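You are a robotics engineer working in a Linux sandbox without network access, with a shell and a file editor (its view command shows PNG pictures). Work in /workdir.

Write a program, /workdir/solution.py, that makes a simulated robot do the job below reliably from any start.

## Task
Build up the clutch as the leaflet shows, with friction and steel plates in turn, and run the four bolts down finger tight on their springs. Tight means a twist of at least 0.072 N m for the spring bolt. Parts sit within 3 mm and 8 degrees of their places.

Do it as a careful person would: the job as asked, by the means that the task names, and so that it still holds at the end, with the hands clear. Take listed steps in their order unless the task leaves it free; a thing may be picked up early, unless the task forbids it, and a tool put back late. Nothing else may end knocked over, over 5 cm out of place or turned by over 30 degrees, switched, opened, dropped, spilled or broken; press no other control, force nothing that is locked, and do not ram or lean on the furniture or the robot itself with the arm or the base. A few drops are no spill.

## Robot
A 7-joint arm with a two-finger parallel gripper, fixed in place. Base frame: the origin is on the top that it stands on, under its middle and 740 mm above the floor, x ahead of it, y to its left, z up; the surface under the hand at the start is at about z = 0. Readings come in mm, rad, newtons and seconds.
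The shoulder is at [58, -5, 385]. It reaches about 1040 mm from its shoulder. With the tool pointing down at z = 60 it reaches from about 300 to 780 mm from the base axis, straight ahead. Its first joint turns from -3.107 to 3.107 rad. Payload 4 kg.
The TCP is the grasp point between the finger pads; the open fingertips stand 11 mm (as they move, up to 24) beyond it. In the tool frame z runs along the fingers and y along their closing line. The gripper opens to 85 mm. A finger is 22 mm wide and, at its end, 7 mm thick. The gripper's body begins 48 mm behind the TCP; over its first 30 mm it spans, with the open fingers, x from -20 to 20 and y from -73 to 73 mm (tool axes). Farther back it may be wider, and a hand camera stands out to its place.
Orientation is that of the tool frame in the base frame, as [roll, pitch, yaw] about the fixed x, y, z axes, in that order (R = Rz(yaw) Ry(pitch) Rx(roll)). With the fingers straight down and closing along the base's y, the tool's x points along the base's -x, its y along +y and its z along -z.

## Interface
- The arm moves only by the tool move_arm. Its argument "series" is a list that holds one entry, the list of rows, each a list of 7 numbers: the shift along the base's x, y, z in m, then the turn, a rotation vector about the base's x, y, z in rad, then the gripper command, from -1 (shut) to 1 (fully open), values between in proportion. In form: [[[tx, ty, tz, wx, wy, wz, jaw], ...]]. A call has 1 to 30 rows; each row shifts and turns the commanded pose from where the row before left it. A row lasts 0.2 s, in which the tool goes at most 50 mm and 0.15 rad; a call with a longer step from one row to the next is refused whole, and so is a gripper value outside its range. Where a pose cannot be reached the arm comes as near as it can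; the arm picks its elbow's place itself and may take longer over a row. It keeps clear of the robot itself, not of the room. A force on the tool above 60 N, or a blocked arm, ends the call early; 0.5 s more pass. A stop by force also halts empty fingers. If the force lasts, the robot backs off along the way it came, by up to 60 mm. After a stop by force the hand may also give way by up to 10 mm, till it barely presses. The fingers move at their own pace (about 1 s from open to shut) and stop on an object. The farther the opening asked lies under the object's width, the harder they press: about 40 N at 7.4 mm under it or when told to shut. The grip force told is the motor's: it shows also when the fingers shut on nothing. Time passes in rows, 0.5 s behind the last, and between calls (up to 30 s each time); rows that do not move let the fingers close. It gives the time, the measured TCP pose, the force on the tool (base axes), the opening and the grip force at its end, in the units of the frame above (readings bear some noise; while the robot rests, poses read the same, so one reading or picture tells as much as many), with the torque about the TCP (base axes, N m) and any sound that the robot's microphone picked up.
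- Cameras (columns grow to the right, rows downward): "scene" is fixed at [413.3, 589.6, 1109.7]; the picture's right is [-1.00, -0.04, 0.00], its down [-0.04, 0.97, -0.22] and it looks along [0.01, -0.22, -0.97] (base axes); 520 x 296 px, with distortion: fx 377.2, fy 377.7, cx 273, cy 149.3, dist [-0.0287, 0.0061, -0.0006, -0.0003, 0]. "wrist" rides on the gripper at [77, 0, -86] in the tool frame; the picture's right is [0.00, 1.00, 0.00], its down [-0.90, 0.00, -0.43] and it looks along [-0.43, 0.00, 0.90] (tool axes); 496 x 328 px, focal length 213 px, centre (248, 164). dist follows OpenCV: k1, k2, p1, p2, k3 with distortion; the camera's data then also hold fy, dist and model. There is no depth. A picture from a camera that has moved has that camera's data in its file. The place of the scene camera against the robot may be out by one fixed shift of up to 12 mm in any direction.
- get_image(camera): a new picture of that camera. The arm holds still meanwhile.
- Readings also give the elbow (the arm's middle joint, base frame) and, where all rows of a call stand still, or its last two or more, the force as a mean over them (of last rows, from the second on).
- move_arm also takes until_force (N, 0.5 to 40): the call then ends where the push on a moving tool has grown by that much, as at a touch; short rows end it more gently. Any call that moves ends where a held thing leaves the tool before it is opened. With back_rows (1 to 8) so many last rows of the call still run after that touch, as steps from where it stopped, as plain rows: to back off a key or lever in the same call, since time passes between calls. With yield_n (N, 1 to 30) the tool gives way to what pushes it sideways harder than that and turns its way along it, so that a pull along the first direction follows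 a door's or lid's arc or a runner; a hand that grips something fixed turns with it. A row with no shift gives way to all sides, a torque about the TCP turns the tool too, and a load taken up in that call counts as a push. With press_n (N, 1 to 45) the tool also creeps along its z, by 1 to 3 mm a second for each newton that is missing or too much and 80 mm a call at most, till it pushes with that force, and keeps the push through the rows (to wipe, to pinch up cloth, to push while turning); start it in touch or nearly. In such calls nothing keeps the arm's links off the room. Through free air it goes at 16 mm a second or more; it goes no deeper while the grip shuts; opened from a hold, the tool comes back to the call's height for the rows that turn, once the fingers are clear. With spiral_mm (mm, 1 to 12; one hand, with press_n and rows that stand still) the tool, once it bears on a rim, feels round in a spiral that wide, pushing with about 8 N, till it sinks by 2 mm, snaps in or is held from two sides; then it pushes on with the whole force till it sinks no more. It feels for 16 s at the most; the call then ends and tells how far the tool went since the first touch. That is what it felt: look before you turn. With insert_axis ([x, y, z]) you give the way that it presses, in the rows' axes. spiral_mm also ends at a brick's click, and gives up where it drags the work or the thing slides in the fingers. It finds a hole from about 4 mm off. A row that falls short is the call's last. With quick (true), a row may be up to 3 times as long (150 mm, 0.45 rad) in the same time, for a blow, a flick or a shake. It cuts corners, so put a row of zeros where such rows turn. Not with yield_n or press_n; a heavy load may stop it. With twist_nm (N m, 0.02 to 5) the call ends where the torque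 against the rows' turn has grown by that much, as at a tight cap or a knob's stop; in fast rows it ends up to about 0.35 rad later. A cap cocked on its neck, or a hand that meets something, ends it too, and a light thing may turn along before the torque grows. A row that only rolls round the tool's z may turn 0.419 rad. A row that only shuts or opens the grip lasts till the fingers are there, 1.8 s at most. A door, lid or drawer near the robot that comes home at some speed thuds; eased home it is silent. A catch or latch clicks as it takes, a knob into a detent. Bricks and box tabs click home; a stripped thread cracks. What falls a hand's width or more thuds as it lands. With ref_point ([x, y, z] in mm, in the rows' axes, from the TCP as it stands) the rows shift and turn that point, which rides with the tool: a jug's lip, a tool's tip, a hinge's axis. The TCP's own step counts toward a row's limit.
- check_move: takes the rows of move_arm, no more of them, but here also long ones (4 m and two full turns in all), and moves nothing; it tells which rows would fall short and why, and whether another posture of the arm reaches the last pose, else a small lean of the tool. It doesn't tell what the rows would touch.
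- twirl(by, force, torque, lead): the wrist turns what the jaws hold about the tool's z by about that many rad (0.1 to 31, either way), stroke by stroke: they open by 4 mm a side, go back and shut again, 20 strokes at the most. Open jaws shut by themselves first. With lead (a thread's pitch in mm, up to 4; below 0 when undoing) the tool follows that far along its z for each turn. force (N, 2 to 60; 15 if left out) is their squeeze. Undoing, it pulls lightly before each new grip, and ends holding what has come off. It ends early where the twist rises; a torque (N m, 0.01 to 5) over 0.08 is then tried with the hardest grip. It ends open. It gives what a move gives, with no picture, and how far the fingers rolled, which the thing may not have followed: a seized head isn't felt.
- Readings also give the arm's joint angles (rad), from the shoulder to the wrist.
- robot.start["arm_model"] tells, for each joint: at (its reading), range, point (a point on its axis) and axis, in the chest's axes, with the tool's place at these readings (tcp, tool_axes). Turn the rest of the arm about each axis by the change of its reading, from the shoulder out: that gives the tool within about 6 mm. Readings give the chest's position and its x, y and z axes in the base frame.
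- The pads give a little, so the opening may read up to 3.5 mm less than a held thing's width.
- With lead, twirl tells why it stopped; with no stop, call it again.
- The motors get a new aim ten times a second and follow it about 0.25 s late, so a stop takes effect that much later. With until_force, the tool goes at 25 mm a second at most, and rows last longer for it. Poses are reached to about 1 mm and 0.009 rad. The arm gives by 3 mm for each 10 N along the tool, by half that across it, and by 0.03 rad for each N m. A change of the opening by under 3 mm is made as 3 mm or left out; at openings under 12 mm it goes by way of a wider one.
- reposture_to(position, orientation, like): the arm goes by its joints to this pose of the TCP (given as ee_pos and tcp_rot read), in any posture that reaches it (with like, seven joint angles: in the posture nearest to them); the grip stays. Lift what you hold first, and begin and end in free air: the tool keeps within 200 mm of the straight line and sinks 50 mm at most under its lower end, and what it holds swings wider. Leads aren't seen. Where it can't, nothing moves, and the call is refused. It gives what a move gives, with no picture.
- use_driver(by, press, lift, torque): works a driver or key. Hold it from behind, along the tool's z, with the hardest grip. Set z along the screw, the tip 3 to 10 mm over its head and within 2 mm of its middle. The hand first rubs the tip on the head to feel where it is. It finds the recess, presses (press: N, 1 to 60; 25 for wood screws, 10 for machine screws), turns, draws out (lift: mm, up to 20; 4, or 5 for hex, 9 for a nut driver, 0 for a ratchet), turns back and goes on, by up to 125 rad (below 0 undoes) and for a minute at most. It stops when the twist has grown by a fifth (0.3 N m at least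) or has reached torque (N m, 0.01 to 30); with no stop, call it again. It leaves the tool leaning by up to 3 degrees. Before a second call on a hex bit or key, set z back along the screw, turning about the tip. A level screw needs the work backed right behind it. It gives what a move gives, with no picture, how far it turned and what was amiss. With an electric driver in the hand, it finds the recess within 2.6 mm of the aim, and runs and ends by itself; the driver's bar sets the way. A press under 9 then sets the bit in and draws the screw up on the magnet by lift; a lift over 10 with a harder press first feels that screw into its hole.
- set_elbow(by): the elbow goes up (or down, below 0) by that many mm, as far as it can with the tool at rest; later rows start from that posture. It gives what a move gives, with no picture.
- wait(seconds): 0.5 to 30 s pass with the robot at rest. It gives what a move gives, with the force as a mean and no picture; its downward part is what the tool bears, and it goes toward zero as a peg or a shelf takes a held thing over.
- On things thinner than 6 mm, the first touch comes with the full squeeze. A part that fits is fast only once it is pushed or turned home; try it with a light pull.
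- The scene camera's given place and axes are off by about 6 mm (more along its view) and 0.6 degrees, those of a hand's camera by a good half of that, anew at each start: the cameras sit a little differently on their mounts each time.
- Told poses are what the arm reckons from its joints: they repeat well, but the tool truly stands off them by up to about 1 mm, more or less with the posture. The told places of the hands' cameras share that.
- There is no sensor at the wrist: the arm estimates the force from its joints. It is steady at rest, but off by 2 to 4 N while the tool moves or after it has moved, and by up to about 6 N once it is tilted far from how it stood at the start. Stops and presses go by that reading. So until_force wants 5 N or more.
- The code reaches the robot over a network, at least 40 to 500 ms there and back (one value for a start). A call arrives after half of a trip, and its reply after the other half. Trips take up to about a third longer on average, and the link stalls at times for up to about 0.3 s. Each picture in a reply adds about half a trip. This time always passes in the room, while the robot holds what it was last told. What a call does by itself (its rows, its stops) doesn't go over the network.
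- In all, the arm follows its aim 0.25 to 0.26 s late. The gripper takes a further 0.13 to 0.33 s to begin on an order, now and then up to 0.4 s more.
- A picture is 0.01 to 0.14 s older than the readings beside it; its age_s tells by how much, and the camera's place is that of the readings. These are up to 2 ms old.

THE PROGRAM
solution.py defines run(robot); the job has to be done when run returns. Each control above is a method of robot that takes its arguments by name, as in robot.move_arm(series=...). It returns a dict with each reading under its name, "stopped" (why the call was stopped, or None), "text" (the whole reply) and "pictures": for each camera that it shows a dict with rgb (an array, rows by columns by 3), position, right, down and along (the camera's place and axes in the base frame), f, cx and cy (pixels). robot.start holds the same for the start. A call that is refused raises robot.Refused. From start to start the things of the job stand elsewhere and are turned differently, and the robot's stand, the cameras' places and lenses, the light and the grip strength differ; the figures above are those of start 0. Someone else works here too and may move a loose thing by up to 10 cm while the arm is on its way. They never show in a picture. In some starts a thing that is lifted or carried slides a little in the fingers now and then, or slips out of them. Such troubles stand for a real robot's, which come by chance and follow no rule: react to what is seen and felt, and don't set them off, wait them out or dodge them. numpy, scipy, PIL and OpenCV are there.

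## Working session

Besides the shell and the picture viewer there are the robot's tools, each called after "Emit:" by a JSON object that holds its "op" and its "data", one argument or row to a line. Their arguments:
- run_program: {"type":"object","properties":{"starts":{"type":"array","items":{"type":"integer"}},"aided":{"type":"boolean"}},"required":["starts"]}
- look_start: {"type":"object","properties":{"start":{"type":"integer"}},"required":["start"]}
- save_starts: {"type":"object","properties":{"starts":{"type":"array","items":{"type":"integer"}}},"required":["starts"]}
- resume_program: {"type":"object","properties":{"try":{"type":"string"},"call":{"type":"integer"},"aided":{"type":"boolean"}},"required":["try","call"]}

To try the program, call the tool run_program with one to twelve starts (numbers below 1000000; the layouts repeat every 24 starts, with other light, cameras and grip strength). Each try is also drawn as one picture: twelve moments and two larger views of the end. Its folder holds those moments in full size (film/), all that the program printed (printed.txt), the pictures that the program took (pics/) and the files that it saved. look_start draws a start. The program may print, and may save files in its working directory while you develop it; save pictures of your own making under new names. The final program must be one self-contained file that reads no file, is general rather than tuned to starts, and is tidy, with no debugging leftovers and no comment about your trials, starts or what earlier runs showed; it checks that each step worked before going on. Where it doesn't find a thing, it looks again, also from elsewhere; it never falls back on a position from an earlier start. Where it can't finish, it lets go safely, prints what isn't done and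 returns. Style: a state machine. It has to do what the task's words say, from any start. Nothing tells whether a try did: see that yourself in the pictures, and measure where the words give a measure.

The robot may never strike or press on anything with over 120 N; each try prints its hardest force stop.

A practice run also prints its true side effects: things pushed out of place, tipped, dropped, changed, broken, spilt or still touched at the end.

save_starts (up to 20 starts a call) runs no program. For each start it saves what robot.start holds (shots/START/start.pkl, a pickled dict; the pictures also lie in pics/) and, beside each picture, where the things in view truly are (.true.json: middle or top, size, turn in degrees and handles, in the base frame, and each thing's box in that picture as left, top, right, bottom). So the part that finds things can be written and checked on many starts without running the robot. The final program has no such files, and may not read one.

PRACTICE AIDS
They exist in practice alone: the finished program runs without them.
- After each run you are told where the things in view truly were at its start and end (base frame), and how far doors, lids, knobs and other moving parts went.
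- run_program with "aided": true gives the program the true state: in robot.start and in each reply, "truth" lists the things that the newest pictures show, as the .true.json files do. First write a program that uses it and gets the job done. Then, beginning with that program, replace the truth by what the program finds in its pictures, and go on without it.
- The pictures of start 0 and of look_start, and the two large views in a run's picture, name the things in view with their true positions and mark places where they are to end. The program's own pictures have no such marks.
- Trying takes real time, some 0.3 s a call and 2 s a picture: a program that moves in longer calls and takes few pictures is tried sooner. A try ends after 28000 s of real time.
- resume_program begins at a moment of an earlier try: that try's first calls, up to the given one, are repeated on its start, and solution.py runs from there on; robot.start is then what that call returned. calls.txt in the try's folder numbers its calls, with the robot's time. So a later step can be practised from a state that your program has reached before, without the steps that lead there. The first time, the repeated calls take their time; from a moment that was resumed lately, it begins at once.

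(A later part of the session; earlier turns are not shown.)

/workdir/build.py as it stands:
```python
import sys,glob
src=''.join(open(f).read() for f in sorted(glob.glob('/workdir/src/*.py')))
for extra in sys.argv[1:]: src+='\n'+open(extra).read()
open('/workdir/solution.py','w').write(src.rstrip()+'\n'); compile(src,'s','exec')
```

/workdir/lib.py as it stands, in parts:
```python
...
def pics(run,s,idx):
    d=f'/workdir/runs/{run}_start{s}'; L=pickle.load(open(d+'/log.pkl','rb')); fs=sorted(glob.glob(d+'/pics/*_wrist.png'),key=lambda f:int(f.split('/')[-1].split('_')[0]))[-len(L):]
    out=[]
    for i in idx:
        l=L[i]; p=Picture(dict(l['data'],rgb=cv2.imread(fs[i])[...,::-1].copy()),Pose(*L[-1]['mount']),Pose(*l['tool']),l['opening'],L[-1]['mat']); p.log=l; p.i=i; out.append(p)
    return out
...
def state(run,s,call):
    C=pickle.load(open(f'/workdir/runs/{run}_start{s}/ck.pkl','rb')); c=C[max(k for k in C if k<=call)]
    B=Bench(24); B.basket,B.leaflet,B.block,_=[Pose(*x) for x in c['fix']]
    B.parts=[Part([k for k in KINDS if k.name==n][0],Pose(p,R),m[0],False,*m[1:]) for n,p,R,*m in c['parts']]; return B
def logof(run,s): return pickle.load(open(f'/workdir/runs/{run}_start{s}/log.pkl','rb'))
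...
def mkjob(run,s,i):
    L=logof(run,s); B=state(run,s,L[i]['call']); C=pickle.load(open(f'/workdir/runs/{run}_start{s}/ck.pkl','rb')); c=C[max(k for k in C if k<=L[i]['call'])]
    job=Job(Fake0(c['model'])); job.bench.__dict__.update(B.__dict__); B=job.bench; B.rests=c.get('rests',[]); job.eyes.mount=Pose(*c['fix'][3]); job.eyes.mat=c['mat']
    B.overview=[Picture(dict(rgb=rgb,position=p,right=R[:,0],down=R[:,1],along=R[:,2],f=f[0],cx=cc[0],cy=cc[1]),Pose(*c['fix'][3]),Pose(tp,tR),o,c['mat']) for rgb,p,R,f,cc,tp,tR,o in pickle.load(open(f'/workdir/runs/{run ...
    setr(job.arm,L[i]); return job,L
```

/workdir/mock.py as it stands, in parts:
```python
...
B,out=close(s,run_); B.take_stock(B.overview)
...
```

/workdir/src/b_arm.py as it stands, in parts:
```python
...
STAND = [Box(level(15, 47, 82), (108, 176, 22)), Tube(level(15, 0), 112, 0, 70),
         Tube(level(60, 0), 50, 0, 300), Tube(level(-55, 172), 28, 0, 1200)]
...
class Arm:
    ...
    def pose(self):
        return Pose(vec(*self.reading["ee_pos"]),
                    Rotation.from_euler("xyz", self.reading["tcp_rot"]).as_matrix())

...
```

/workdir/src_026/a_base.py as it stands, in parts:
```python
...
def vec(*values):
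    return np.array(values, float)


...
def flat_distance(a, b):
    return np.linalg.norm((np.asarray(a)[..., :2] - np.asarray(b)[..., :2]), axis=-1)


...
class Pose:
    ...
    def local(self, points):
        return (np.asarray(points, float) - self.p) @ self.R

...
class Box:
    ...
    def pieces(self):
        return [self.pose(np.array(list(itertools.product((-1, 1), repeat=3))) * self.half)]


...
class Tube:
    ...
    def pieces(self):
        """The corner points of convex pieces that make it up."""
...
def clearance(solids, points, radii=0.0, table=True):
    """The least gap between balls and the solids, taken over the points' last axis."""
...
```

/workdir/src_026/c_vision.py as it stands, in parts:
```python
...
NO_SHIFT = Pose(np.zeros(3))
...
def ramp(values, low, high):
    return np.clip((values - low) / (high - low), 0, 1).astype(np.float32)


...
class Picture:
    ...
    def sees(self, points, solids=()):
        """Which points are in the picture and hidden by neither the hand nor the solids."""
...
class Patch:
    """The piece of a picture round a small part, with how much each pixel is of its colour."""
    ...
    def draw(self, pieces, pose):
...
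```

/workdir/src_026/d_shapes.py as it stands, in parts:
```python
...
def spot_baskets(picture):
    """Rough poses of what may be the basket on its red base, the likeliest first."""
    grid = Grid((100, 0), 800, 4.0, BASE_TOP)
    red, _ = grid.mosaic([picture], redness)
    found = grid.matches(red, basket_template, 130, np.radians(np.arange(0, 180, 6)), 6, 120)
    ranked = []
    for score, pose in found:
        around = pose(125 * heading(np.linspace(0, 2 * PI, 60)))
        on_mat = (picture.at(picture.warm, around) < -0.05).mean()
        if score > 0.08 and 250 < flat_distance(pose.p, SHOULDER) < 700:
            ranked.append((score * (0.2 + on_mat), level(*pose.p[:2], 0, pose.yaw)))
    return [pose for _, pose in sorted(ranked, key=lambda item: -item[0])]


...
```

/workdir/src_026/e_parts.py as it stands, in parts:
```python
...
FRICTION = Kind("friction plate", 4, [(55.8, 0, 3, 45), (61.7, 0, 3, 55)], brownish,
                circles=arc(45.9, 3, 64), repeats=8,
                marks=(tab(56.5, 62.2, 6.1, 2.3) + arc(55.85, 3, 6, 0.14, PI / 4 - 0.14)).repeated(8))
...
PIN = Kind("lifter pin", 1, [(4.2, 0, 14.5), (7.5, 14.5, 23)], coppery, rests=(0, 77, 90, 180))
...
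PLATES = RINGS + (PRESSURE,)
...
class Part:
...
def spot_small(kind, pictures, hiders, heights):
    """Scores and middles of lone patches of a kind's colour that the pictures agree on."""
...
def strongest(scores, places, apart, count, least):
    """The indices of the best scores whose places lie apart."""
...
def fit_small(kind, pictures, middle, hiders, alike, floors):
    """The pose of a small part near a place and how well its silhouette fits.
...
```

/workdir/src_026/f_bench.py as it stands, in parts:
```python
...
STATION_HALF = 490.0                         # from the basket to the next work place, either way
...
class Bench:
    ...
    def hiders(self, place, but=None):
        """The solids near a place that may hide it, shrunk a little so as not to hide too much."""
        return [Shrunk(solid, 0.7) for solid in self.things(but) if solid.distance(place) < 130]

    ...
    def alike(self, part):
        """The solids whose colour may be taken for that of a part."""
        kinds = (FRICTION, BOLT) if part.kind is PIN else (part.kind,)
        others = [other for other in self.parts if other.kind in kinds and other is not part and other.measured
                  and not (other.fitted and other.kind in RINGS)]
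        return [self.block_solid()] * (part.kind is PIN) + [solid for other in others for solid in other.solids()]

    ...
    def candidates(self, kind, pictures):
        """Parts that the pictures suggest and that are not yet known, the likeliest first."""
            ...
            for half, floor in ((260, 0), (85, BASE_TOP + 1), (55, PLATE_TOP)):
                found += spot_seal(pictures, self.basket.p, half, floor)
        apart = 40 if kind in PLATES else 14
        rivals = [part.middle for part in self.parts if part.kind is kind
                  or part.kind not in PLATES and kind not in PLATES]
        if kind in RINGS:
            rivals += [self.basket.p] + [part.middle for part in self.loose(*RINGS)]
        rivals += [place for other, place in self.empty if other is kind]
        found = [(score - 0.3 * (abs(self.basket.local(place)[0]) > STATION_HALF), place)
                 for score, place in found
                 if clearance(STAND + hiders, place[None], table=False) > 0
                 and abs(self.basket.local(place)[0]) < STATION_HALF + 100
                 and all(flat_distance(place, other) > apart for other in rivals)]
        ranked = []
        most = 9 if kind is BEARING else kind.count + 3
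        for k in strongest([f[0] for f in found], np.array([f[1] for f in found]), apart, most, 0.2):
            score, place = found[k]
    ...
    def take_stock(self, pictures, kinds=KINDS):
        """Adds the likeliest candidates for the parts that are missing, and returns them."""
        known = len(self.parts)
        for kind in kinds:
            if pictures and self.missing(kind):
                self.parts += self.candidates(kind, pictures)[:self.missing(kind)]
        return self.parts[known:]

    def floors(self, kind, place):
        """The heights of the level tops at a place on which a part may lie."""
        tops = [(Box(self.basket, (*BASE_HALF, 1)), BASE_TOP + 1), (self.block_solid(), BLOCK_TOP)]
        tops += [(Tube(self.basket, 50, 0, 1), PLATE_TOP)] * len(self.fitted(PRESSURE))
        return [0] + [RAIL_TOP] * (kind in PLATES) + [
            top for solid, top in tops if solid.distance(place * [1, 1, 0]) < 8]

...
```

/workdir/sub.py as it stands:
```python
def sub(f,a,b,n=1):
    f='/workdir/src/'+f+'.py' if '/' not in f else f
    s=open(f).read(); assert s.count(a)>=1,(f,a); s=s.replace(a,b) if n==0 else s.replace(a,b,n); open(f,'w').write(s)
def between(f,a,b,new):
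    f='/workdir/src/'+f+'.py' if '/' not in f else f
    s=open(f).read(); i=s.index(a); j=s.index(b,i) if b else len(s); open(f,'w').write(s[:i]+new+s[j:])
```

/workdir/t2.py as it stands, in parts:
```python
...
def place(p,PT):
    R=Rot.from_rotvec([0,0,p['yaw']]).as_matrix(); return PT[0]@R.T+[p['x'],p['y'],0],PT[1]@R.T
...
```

```bash
cd /workdir && sed -n '/^class Patch/,$p' src/c_vision.py | head -90; sed -n '/doubtful = any/,/^def face_colour/p' src/e_parts.py | head -14; cat > t44.py <<'EOF'
exec(open('lib.py').read())
import re
for d in sorted(glob.glob('runs/02[356]_start*')):
    run,s=d[5:8],int(d.split('start')[1]); L=logof(run,s); C=pickle.load(open(d+'/ck.pkl','rb')); c=C[min(C)]; b=Pose(*c['fix'][0])
    T=[b.local(t['centre']).round().astype(int).tolist()+[t['tilt']] for l in L[:18] for t in l['truth'] or [] if 'pin' in t['name']]
    mine=[b.local(p+R@PIN.middle).round().astype(int).tolist() for n,p,R,*m in c['parts'] if 'pin' in n]
    ok=T and mine and flat_distance(T[0][:3],mine[0])<20
    print(run,s,s%24,T[:1],'' if ok else ('MINE',mine))
EOF
python t44.py
```

```text
class Patch:
    """The piece of a picture round a small part, with how much each pixel is of its colour."""
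    FINE = 4

    def __init__(self, picture, place, size, colour, hiders=(), alike=()):
        """Pixels behind the hiders or on solids that are alike in colour do not count."""
        self.picture = picture
        depth = max(picture.camera.local(place)[2], 50.0)
        half = int(size * picture.focal[0] / depth * 1.25) + 3
        self.corner = np.round(picture.project(place)) - half
        uv = np.stack(np.meshgrid(*[np.arange(2 * half + 1)] * 2), -1) + self.corner
        self.share = sample(colour(picture), uv)
        self.weight = sample(picture.free * ~picture.cover(alike, 1), uv)
        if hiders:
            span = np.linalg.norm(place - picture.camera.p) - 10
            seen = picture.sees(picture.camera.p + span * picture.rays(uv[::3, ::3]), hiders)
            self.weight *= cv2.resize(seen.astype(np.float32), self.share.shape)

    def draw(self, pieces, pose):
        fine = np.zeros(np.multiply(self.share.shape, self.FINE), np.uint8)
        for piece in pieces:
            uv = (self.picture.project(pose(piece)) - self.corner + 0.5) * self.FINE - 0.5
            uv -= 0.6 * unit(uv - uv.mean(0))           # filling takes in the border's pixels
            hull = cv2.convexHull(np.round(16 * np.clip(uv, -2e3, 2e3)).astype(np.int32))
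            cv2.fillConvexPoly(fine, hull, 255, shift=4)
        image = cv2.resize(fine, self.share.shape, interpolation=cv2.INTER_AREA)
        return cv2.GaussianBlur(image.astype(np.float32) / 255, (0, 0), 0.7)

    def misses(self, pieces, pose):
        return ((self.share - self.draw(pieces, pose)) * self.weight).ravel()

    def overlap(self, pieces, pose):
        """How well the shape and the colour cover each other, from 0 to 1."""
        drawn = self.draw(pieces, pose)
        near = self.weight * (cv2.dilate(drawn, np.ones((13, 13))) > 0.3)
        both, either = np.minimum(drawn, self.share) * near, np.maximum(drawn, self.share) * near
        return float(1.05 * both.sum() / (either.sum() + 0.05 * drawn.sum() + 1e-6))


def fit_silhouette(patches, pieces, pose, free, rounds=8):
    """Moves a shape onto its colour in the patches; returns its pose and the mean overlap."""
    sizes = np.linalg.norm(free * vec(1, 1, 1, 10, 10, 10)[:, None], axis=0)
    free, nudges = free[:, sizes > 0.05], 0.5 / sizes[sizes > 0.05]
    drift = np.zeros(len(nudges))

    def misses(at):
        return np.concatenate([patch.misses(pieces, at) for patch in patches])

    for _ in range(rounds):
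        rows = np.stack([(misses(pose.nudged(-size * way)) - misses(pose.nudged(size * way))) / (2 * size)
                         for way, size in zip(free.T, nudges)], 1)
        step = np.linalg.solve(rows.T @ rows + np.eye(len(drift)), rows.T @ misses(pose) - drift)
        pose, drift = pose.nudged(free @ step), drift + step
        if np.abs(step / nudges).max() < 0.05:
            break
    return pose, float(np.mean([patch.overlap(pieces, pose) for patch in patches]))


    doubtful = any(other.axis @ pose.axis < 0.85 and score > quality - 0.05 for other, score in fits)
    return pose, 0.0 if doubtful and len(pictures) < 3 and kind is not SPRING else quality


def refit(kind, pictures, pose, free, hiders, alike, sunk=False):
    """A part's pose trimmed to some pictures, and how well it fits."""
    if kind.circles is None:
        patches = [Patch(picture, pose(kind.middle), 19, kind.colour, hiders, alike) for picture in pictures]
        return fit_silhouette(patches, kind.pieces(sunk), pose, free)
    return fit_outline(pictures, kind.outline, pose, free, (5, 4, 3, 2, 1.5),
                       lambda at: hiders + kind.own_hiders(at))


def face_colour(kind, pictures, pose, hiders):
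023 13 13 [[-655, -63, 58, 0]] ('MINE', [[76, 246, 18]])
023 14 14 [[68, 228, 12, 0]] 
023 15 15 [[-16, -132, 12, 0]] 
023 17 17 [[15, 264, 12, 0]] 
023 18 18 [[91, -95, 12, 0]] 
023 2 2 [[18, 272, 12, 0]] 
023 22 22 [[-81, -97, 12, 0]] 
023 23 23 [[-64, -105, 12, 0]] 
023 3 3 [[23, 296, 12, 0]] 
023 5 5 [[-73, -114, 12, 0]] 
023 6 6 [[-27, 211, 12, 0]] 
023 9 9 [[66, 237, 12, 0]] 
025 100 4 [[-70, 22, 20, 1]] 
025 101 5 [[-73, -113, 12, 0]] 
025 102 6 [[-25, 213, 12, 0]] 
025 103 7 [[92, 84, 12, 0]] 
025 104 8 [[17, 289, 12, 0]] 
025 105 9 [[67, 238, 12, 0]] 
025 106 10 [[23, -109, 12, 180]] 
025 107 11 [[40, 294, 12, 0]] 
025 96 0 [[123, 70, 12, 0]] 
025 97 1 [[81, -105, 12, 0]] 
025 98 2 [[19, 272, 12, 0]] 
025 99 3 [[22, 295, 12, 0]] 
026 120 0 [[122, 68, 12, 0]] 
026 121 1 [[80, -104, 12, 0]] 
026 122 2 [[16, 271, 12, 0]] ('MINE', [[-455, 21, 70]])
026 123 3 [[21, 295, 12, 0]] 
026 124 4 [[-70, 21, 20, 1]] 
026 125 5 [[-73, -113, 12, 0]] 
026 126 6 [[-25, 214, 12, 0]] 
026 127 7 [[92, 83, 12, 0]] 
026 128 8 [[16, 290, 12, 0]] 
026 129 9 [[65, 238, 12, 0]] 
026 130 10 [[23, -110, 12, 180]] 
026 131 11 [[39, 294, 12, 0]] 
```

```bash
cd /workdir && cat > t45.py <<'EOF'
exec(open('lib.py').read())
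import sys
def joined(patch,pieces,pose):
    drawn=patch.draw(pieces,pose); half=len(drawn)//2
    out=ndimage.distance_transform_edt(drawn<0.5)/ (half/24)
    ring=(out>3)&(out<9)
    return float((patch.share*patch.weight)[ring].sum()/ring.sum())
res=[]
for d in sorted(glob.glob('runs/02[3456]_start*'))[int(sys.argv[1])::2]:
    run,s=d[5:8],int(d.split('start')[1])
    try: L=logof(run,s); pickle.load(open(d+'/ck.pkl','rb'))
    except Exception: continue
    for name in ('lifter pin','steel plate','friction plate'):
      idx=[i for i,l in enumerate(L[:-1]) if l['tag'][:2]==('inspect',name) and L[i+1]['tag']==l['tag'] and L[i-1]['tag']!=l['tag']]
      for i in idx[:4 if 'pin' in name else 1] if 'pin' in name else idx[-1:]:
        P=pics(run,s,[i,i+1]); B=state(run,s,L[i]['call']); pin=[p for p in B.parts if p.kind is PIN]
        B.parts=[p for p in B.parts if p.kind is not PIN]; part=Part(PIN,NO_SHIFT)
        T=[vec(*t['centre']) for l in L[:i+2] for t in l['truth'] or [] if 'lifter pin' in t['name']][-6:]
        f=spot_small(PIN,P,[],np.arange(2,30,3))
        if not f: continue
        for k in strongest([x[0] for x in f],np.array([x[1] for x in f]),20,3,0.15):
            at=f[k][1]
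            if max(np.linalg.norm(p.camera.p-at) for p in P)>300 or not all(p.sees(at) for p in P): continue
            hid=B.hiders(at); pose,q=fit_small(PIN,P+P[:1],at,hid,B.alike(part),B.floors(PIN,at))
            if q<.45: continue
            J=[joined(Patch(p,pose(PIN.middle),19,PIN.colour,hid,B.alike(part)),PIN.pieces(),pose) for p in P]
            real=any(np.linalg.norm(t-pose(PIN.middle))<8 for t in T)
            print('REAL' if real else 'false',run,s,i,'q %.2f'%q,'J',np.round(J,2),'tilt %.0f'%np.degrees(pose.tilt),B.basket.local(at).round(),flush=True)
EOF
(python t45.py 0 > o0.txt & python t45.py 1 > o1.txt; wait); sort o0.txt o1.txt | cut -c1-90
```

```text
REAL 023 13 81 q 0.81 J [0. 0.] tilt 0 [ 77. 247.  17.]
REAL 023 14 80 q 0.85 J [0. 0.] tilt 0 [ 68. 228.  17.]
REAL 023 15 91 q 0.87 J [0. 0.] tilt 0 [ -17. -130.   17.]
REAL 023 17 80 q 0.85 J [0. 0.] tilt 0 [ 15. 263.  20.]
REAL 023 2 86 q 0.84 J [0. 0.] tilt 0 [ 20. 273.  17.]
REAL 023 22 80 q 0.88 J [0.   0.01] tilt 0 [-80. -97.  17.]
REAL 023 23 80 q 0.88 J [0. 0.] tilt 0 [ -65. -107.   20.]
REAL 023 3 101 q 0.88 J [0. 0.] tilt 0 [ 23. 297.  17.]
REAL 023 3 104 q 0.89 J [0. 0.] tilt 0 [ 25. 296.  17.]
REAL 023 5 80 q 0.86 J [0. 0.] tilt 0 [ -75. -112.   17.]
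REAL 023 6 78 q 0.84 J [0. 0.] tilt 0 [-27. 213.  17.]
REAL 023 9 90 q 0.90 J [0. 0.] tilt 0 [ 66. 237.  20.]
REAL 025 101 73 q 0.89 J [0. 0.] tilt 0 [ -74. -114.   17.]
REAL 025 102 135 q 0.85 J [0. 0.] tilt 0 [-24. 214.  17.]
REAL 025 104 149 q 0.74 J [0. 0.] tilt 0 [ 16. 289.  20.]
REAL 025 106 152 q 0.82 J [0. 0.] tilt 180 [  24. -108.    5.]
REAL 025 106 156 q 0.86 J [0. 0.] tilt 77 [113. 373.   8.]
REAL 025 106 160 q 0.87 J [0. 0.] tilt 0 [112. 360.  20.]
REAL 025 99 209 q 0.81 J [0. 0.] tilt 0 [ 23. 296.  17.]
REAL 025 99 225 q 0.85 J [0. 0.] tilt 77 [ 26. -93.   8.]
REAL 025 99 229 q 0.86 J [0. 0.] tilt 77 [ 88. 262.   8.]
REAL 026 120 80 q 0.89 J [0. 0.] tilt 0 [121.  68.  17.]
REAL 026 121 80 q 0.86 J [0. 0.] tilt 0 [  81. -105.   20.]
REAL 026 122 93 q 0.73 J [0.26 0.  ] tilt 0 [ 14. 273.  17.]
REAL 026 123 87 q 0.83 J [0. 0.] tilt 0 [ 21. 296.  17.]
REAL 026 124 80 q 0.74 J [0.04 0.05] tilt 0 [-69.  20.  17.]
REAL 026 125 84 q 0.89 J [0. 0.] tilt 0 [ -73. -114.   20.]
REAL 026 126 80 q 0.87 J [0. 0.] tilt 0 [-24. 214.  17.]
REAL 026 127 93 q 0.78 J [0. 0.] tilt 0 [93. 85. 17.]
REAL 026 128 83 q 0.77 J [0. 0.] tilt 0 [ 16. 289.  20.]
REAL 026 129 84 q 0.87 J [0. 0.] tilt 0 [ 65. 237.  20.]
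REAL 026 129 87 q 0.87 J [0. 0.] tilt 77 [141. 243.   8.]
REAL 026 129 95 q 0.88 J [0. 0.] tilt 77 [141. 242.   8.]
REAL 026 129 99 q 0.85 J [0. 0.] tilt 90 [-176.  269.    8.]
REAL 026 130 83 q 0.82 J [0. 0.] tilt 180 [  24. -109.    5.]
REAL 026 130 87 q 0.85 J [0. 0.] tilt 90 [116. 371.   8.]
REAL 026 130 91 q 0.89 J [0. 0.] tilt 77 [172. 272.   8.]
REAL 026 130 95 q 0.83 J [0. 0.] tilt 0 [113. 361.  17.]
REAL 026 131 80 q 0.90 J [0. 0.] tilt 0 [ 40. 295.  20.]
false 023 13 53 q 0.61 J [0.09 0.22] tilt 180 [-495.   26.   11.]
false 023 13 53 q 0.61 J [0.14 0.09] tilt 77 [-428.   55.   11.]
false 023 14 52 q 0.56 J [0.1  0.07] tilt 90 [-370.   90.   11.]
false 023 14 59 q 0.50 J [0.13 0.09] tilt 90 [358. 117.   2.]
false 023 17 59 q 0.51 J [0.16 0.12] tilt 90 [233. 116.   8.]
false 023 17 59 q 0.59 J [0.15 0.3 ] tilt 90 [397.  -4.   5.]
false 023 18 48 q 0.59 J [0.09 0.14] tilt 77 [-440.   57.   11.]
false 023 2 48 q 0.59 J [0.1  0.15] tilt 90 [-430.   49.   11.]
false 023 22 55 q 0.53 J [0.13 0.1 ] tilt 90 [340. 121.   2.]
false 023 23 59 q 0.51 J [0.11 0.08] tilt 90 [303. 145.   8.]
false 023 5 59 q 0.52 J [0.1  0.04] tilt 77 [338. 154.  20.]
false 023 5 59 q 0.53 J [0.25 0.  ] tilt 77 [320.  -1.   5.]
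false 023 6 48 q 0.53 J [0.17 0.09] tilt 77 [-359.  190.    2.]
false 023 6 48 q 0.54 J [0.08 0.18] tilt 90 [-478.   25.   23.]
false 023 6 55 q 0.53 J [0.07 0.28] tilt 77 [270. -12.   5.]
false 023 9 52 q 0.60 J [0.13 0.12] tilt 90 [-397.  143.    2.]
false 023 9 52 q 0.62 J [0.04 0.02] tilt 90 [-394.  196.   11.]
false 023 9 59 q 0.50 J [0.17 0.11] tilt 90 [348. 119.   5.]
false 025 102 76 q 0.57 J [0.14 0.1 ] tilt 77 [-139.    8.   11.]
false 025 102 85 q 0.69 J [0.   0.28] tilt 90 [278. -12.   8.]
false 025 104 104 q 0.54 J [0.14 0.13] tilt 77 [147. -15.   8.]
false 025 105 58 q 0.57 J [0.06 0.01] tilt 180 [-393.  198.    5.]
false 025 107 73 q 0.55 J [0.14 0.2 ] tilt 77 [296. -11.   2.]
false 025 97 58 q 0.57 J [0.08 0.12] tilt 90 [-336.   90.   14.]
false 025 97 58 q 0.58 J [0.26 0.12] tilt 90 [-392.  -10.   14.]
false 025 99 58 q 0.49 J [0.08 0.  ] tilt 180 [-390.  157.   14.]
false 026 120 52 q 0.55 J [0.1 0.1] tilt 90 [-320.  243.    5.]
false 026 120 80 q 0.52 J [0.29 0.25] tilt 90 [198. -12.   5.]
false 026 120 80 q 0.58 J [0.24 0.11] tilt 77 [180. -72.   2.]
false 026 121 52 q 0.50 J [0.11 0.19] tilt 90 [-481.   19.   23.]
false 026 121 52 q 0.59 J [0.12 0.08] tilt 77 [-404.   84.   14.]
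false 026 122 48 q 0.62 J [0.13 0.16] tilt 77 [-430.   46.    5.]
false 026 122 84 q 0.73 J [0.   0.17] tilt 90 [-499.    7.   11.]
false 026 123 52 q 0.59 J [0.13 0.08] tilt 90 [-401.  105.    5.]
false 026 124 59 q 0.53 J [0.15 0.12] tilt 77 [342. 128.   8.]
false 026 126 52 q 0.46 J [0.16 0.26] tilt 90 [-476.   28.   26.]
false 026 126 59 q 0.55 J [0.28 0.  ] tilt 77 [284. -10.  11.]
false 026 127 59 q 0.55 J [0.13 0.09] tilt 77 [-432.  145.   14.]
false 026 129 52 q 0.60 J [0.04 0.02] tilt 77 [-394.  196.   11.]
false 026 129 52 q 0.60 J [0.14 0.13] tilt 90 [-398.  141.    5.]
false 026 129 95 q 0.54 J [0.05 0.14] tilt 90 [229. 143.   5.]
false 026 130 55 q 0.48 J [0.04 0.01] tilt 77 [-408.  138.   14.]
false 026 130 55 q 0.60 J [0.16 0.11] tilt 77 [-411.   84.    2.]
false 026 130 62 q 0.48 J [0.32 0.28] tilt 180 [442. -50.  17.]
false 026 131 52 q 0.68 J [0.06 0.  ] tilt 90 [-402.  230.    8.]
```

```bash
cd /workdir && cat > p14.py <<'EOF'
from sub import *
sub('c_vision','''

def fit_silhouette(''','''
    def spill(self, pieces, pose):
        """How much of the colour lies in a band round the shape, from 0 to 1."""
        away = ndimage.distance_transform_edt(self.draw(pieces, pose) < 0.5) / len(self.share)
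        band = (away > 0.06) & (away < 0.19)
        return float((self.share * self.weight)[band].sum() / max(band.sum(), 1))


def fit_silhouette(''')
sub('e_parts','''    return pose, 0.0 if doubtful''','''    if kind is PIN:                          # a wooden rail looks much like it, but runs on beyond it
        quality -= 0.06 + 1.5 * np.mean([patch.spill(kind.pieces(), pose) for patch in patches])
    return pose, 0.0 if doubtful''')
between('f_bench','''        found = [(score - 0.3 * (abs(self.basket''','''        ranked = []''','''        own, limit = (STATION_HALF, STATION_HALF + 100) if kind in PLATES else (240, STATION_HALF - 20)
        aside = [abs(self.basket.local(place)[0]) for _, place in found]
        found = [(score - 0.3 * ramp(x, own, own + 100), place) for (score, place), x in zip(found, aside)
                 if x < limit and clearance(STAND + hiders, place[None], table=False) > 0
                 and all(flat_distance(place, other) > apart for other in rivals)]
''')
EOF
python p14.py; grep -n "def ramp" -A4 src/c_vision.py; cat > t46.py <<'EOF'
exec(open('lib.py').read())
import sys
for d in sorted(glob.glob('runs/02[356]_start*'))[int(sys.argv[1])::2]:
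    run,s=d[5:8],int(d.split('start')[1]); L=logof(run,s); C=pickle.load(open(d+'/ck.pkl','rb')); c=C[min(C)]; b=Pose(*c['fix'][0])
    i=max(k for k,l in enumerate(L) if l['tag'][0]=='learn')
    job,L=mkjob(run,s,i+1); B=job.bench; old=list(B.parts); B.parts=[]; B.take_stock(B.overview)
    T=[vec(*t['centre']) for l in L[:18] for t in l['truth'] or []]
    ch=[(p.kind.name,b.local(p.middle).round().tolist()) for p in B.parts if not any(o.kind is p.kind and flat_distance(o.middle,p.middle)<8 for o in old)]
    print(run,s,len(B.parts),ch,flush=True)
EOF
(python t46.py 0 > o0.txt & python t46.py 1 > o1.txt; wait); sort o0.txt o1.txt | awk '$3!=18 || NF>4'
```

```text
9:def ramp(values, low, high):
10-    return np.clip((values - low) / (high - low), 0, 1).astype(np.float32)
11-
12-
13-def sample(image, uv):
025 104 17 []
025 106 17 []
025 107 18 [('friction plate', [357.0, -49.0, 16.0])]
026 122 18 [('lifter pin', [17.0, 273.0, 18.0])]
026 125 17 []
026 128 17 []
026 130 17 []
```

```bash
cd /workdir && python - <<'EOF'
exec(open('lib.py').read())
run,s='025',107
L=logof(run,s); i=max(k for k,l in enumerate(L) if l['tag'][0]=='learn'); job,L=mkjob(run,s,i+1); B=job.bench; b=B.basket
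print([b.local(p.middle).round().tolist() for p in B.parts if p.kind is FRICTION]); B.parts=[]
print([b.local(p.middle).round().tolist() for p in B.candidates(FRICTION,B.overview)])
print({tuple(b.local(t['centre']).round().tolist()) for l in L[:18] for t in l['truth'] or [] if 'friction' in t['name']})
EOF
for s in 0 10 12; do timeout 500 python mock.py 014 $s 2>&1 | tail -2; done
```

```text
[[206.0, -33.0, 14.0], [368.0, 114.0, 14.0], [214.0, 123.0, 14.0], [360.0, -38.0, 18.0]]
[[206.0, -33.0, 14.0], [368.0, 114.0, 14.0], [214.0, 123.0, 14.0], [357.0, -49.0, 16.0]]
{(370.0, 115.0, 14.0), (363.0, -41.0, 14.0), (214.0, 122.0, 14.0), (207.0, -34.0, 14.0)}
pre 10 > ben l14 | fri 1 > bas l4 | ste 0 > bas l10 | fri 1 > bas l6 | ste 0 > bas l10 4s| fri 1 > bas l4 | ste 9 > bas l9 | fri 0 > bas l15 | pre 0 > bas l0 | rel 0 > bas l0 | lif 0 > bas l0 | spr 0 > bas l0 | spr 0 > bas l0 | spr 0 > bas l0 | spr 0 > bas l0 | bol 110 > ben l0 | bol 110 > ben l10 | bol 61 > blo l20 4s| bol 0 > bas l0 | bol 110 > ben l0 | bol 110 > ben l10 | bol 61 > blo l20 5s| bol 0 > bas l0 | bol 110 > ben l0 | bol 61 > blo l20 4s| bol 0 > bas l0 | bol 110 > ben l20 | bol 61 > blo l20 4s| bol 0 > bas l0 | The clutch is built up and its four bolts are finger tight.
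calls 590
pre 11 > ben l11 | fri 0 > bas l5 | ste 0 > bas l0 3s| fri 0 > bas l5 | ste 1 > bas l20 4s| fri 2 > bas l9 | ste 13 > bas l22 | fri 0 > bas l5 | pre 0 > bas l0 | rel 0 > bas l10 | lif 0 > bas l0 | spr 0 > bas l0 | spr 0 > bas l0 | spr 0 > bas l5 | spr 0 > bas l0 | bol 110 > ben l0 | bol 110 > ben l10 | bol 61 > blo l20 4s| bol 0 > bas l5 | bol 110 > ben l10 | bol 61 > blo l20 4s| bol 0 > bas l5 | bol 110 > ben l15 | bol 110 > ben l10 | bol 61 > blo l20 4s| bol 0 > bas l5 | bol 110 > ben l20 | bol 61 > blo l15 4s| bol 0 > bas l5 | The clutch is built up and its four bolts are finger tight.
calls 608
bol 110 > ben l5 | bol 61 > blo l50 4s| bol 0 > bas l5 | bol 110 > ben l0 | bol 110 > ben l5 | bol 61 > blo l50 4s| bol 0 > bas l5 | bol 110 > ben l10 | bol 61 > blo l50 4s| bol 0 > bas l5 | The clutch is built up and its four bolts are finger tight.
calls 608
```

```bash
cd /workdir && python build.py devbase.py dev3.py && python -c "import ast;ast.parse(open('solution.py').read())"
```

```text
(no output)
```

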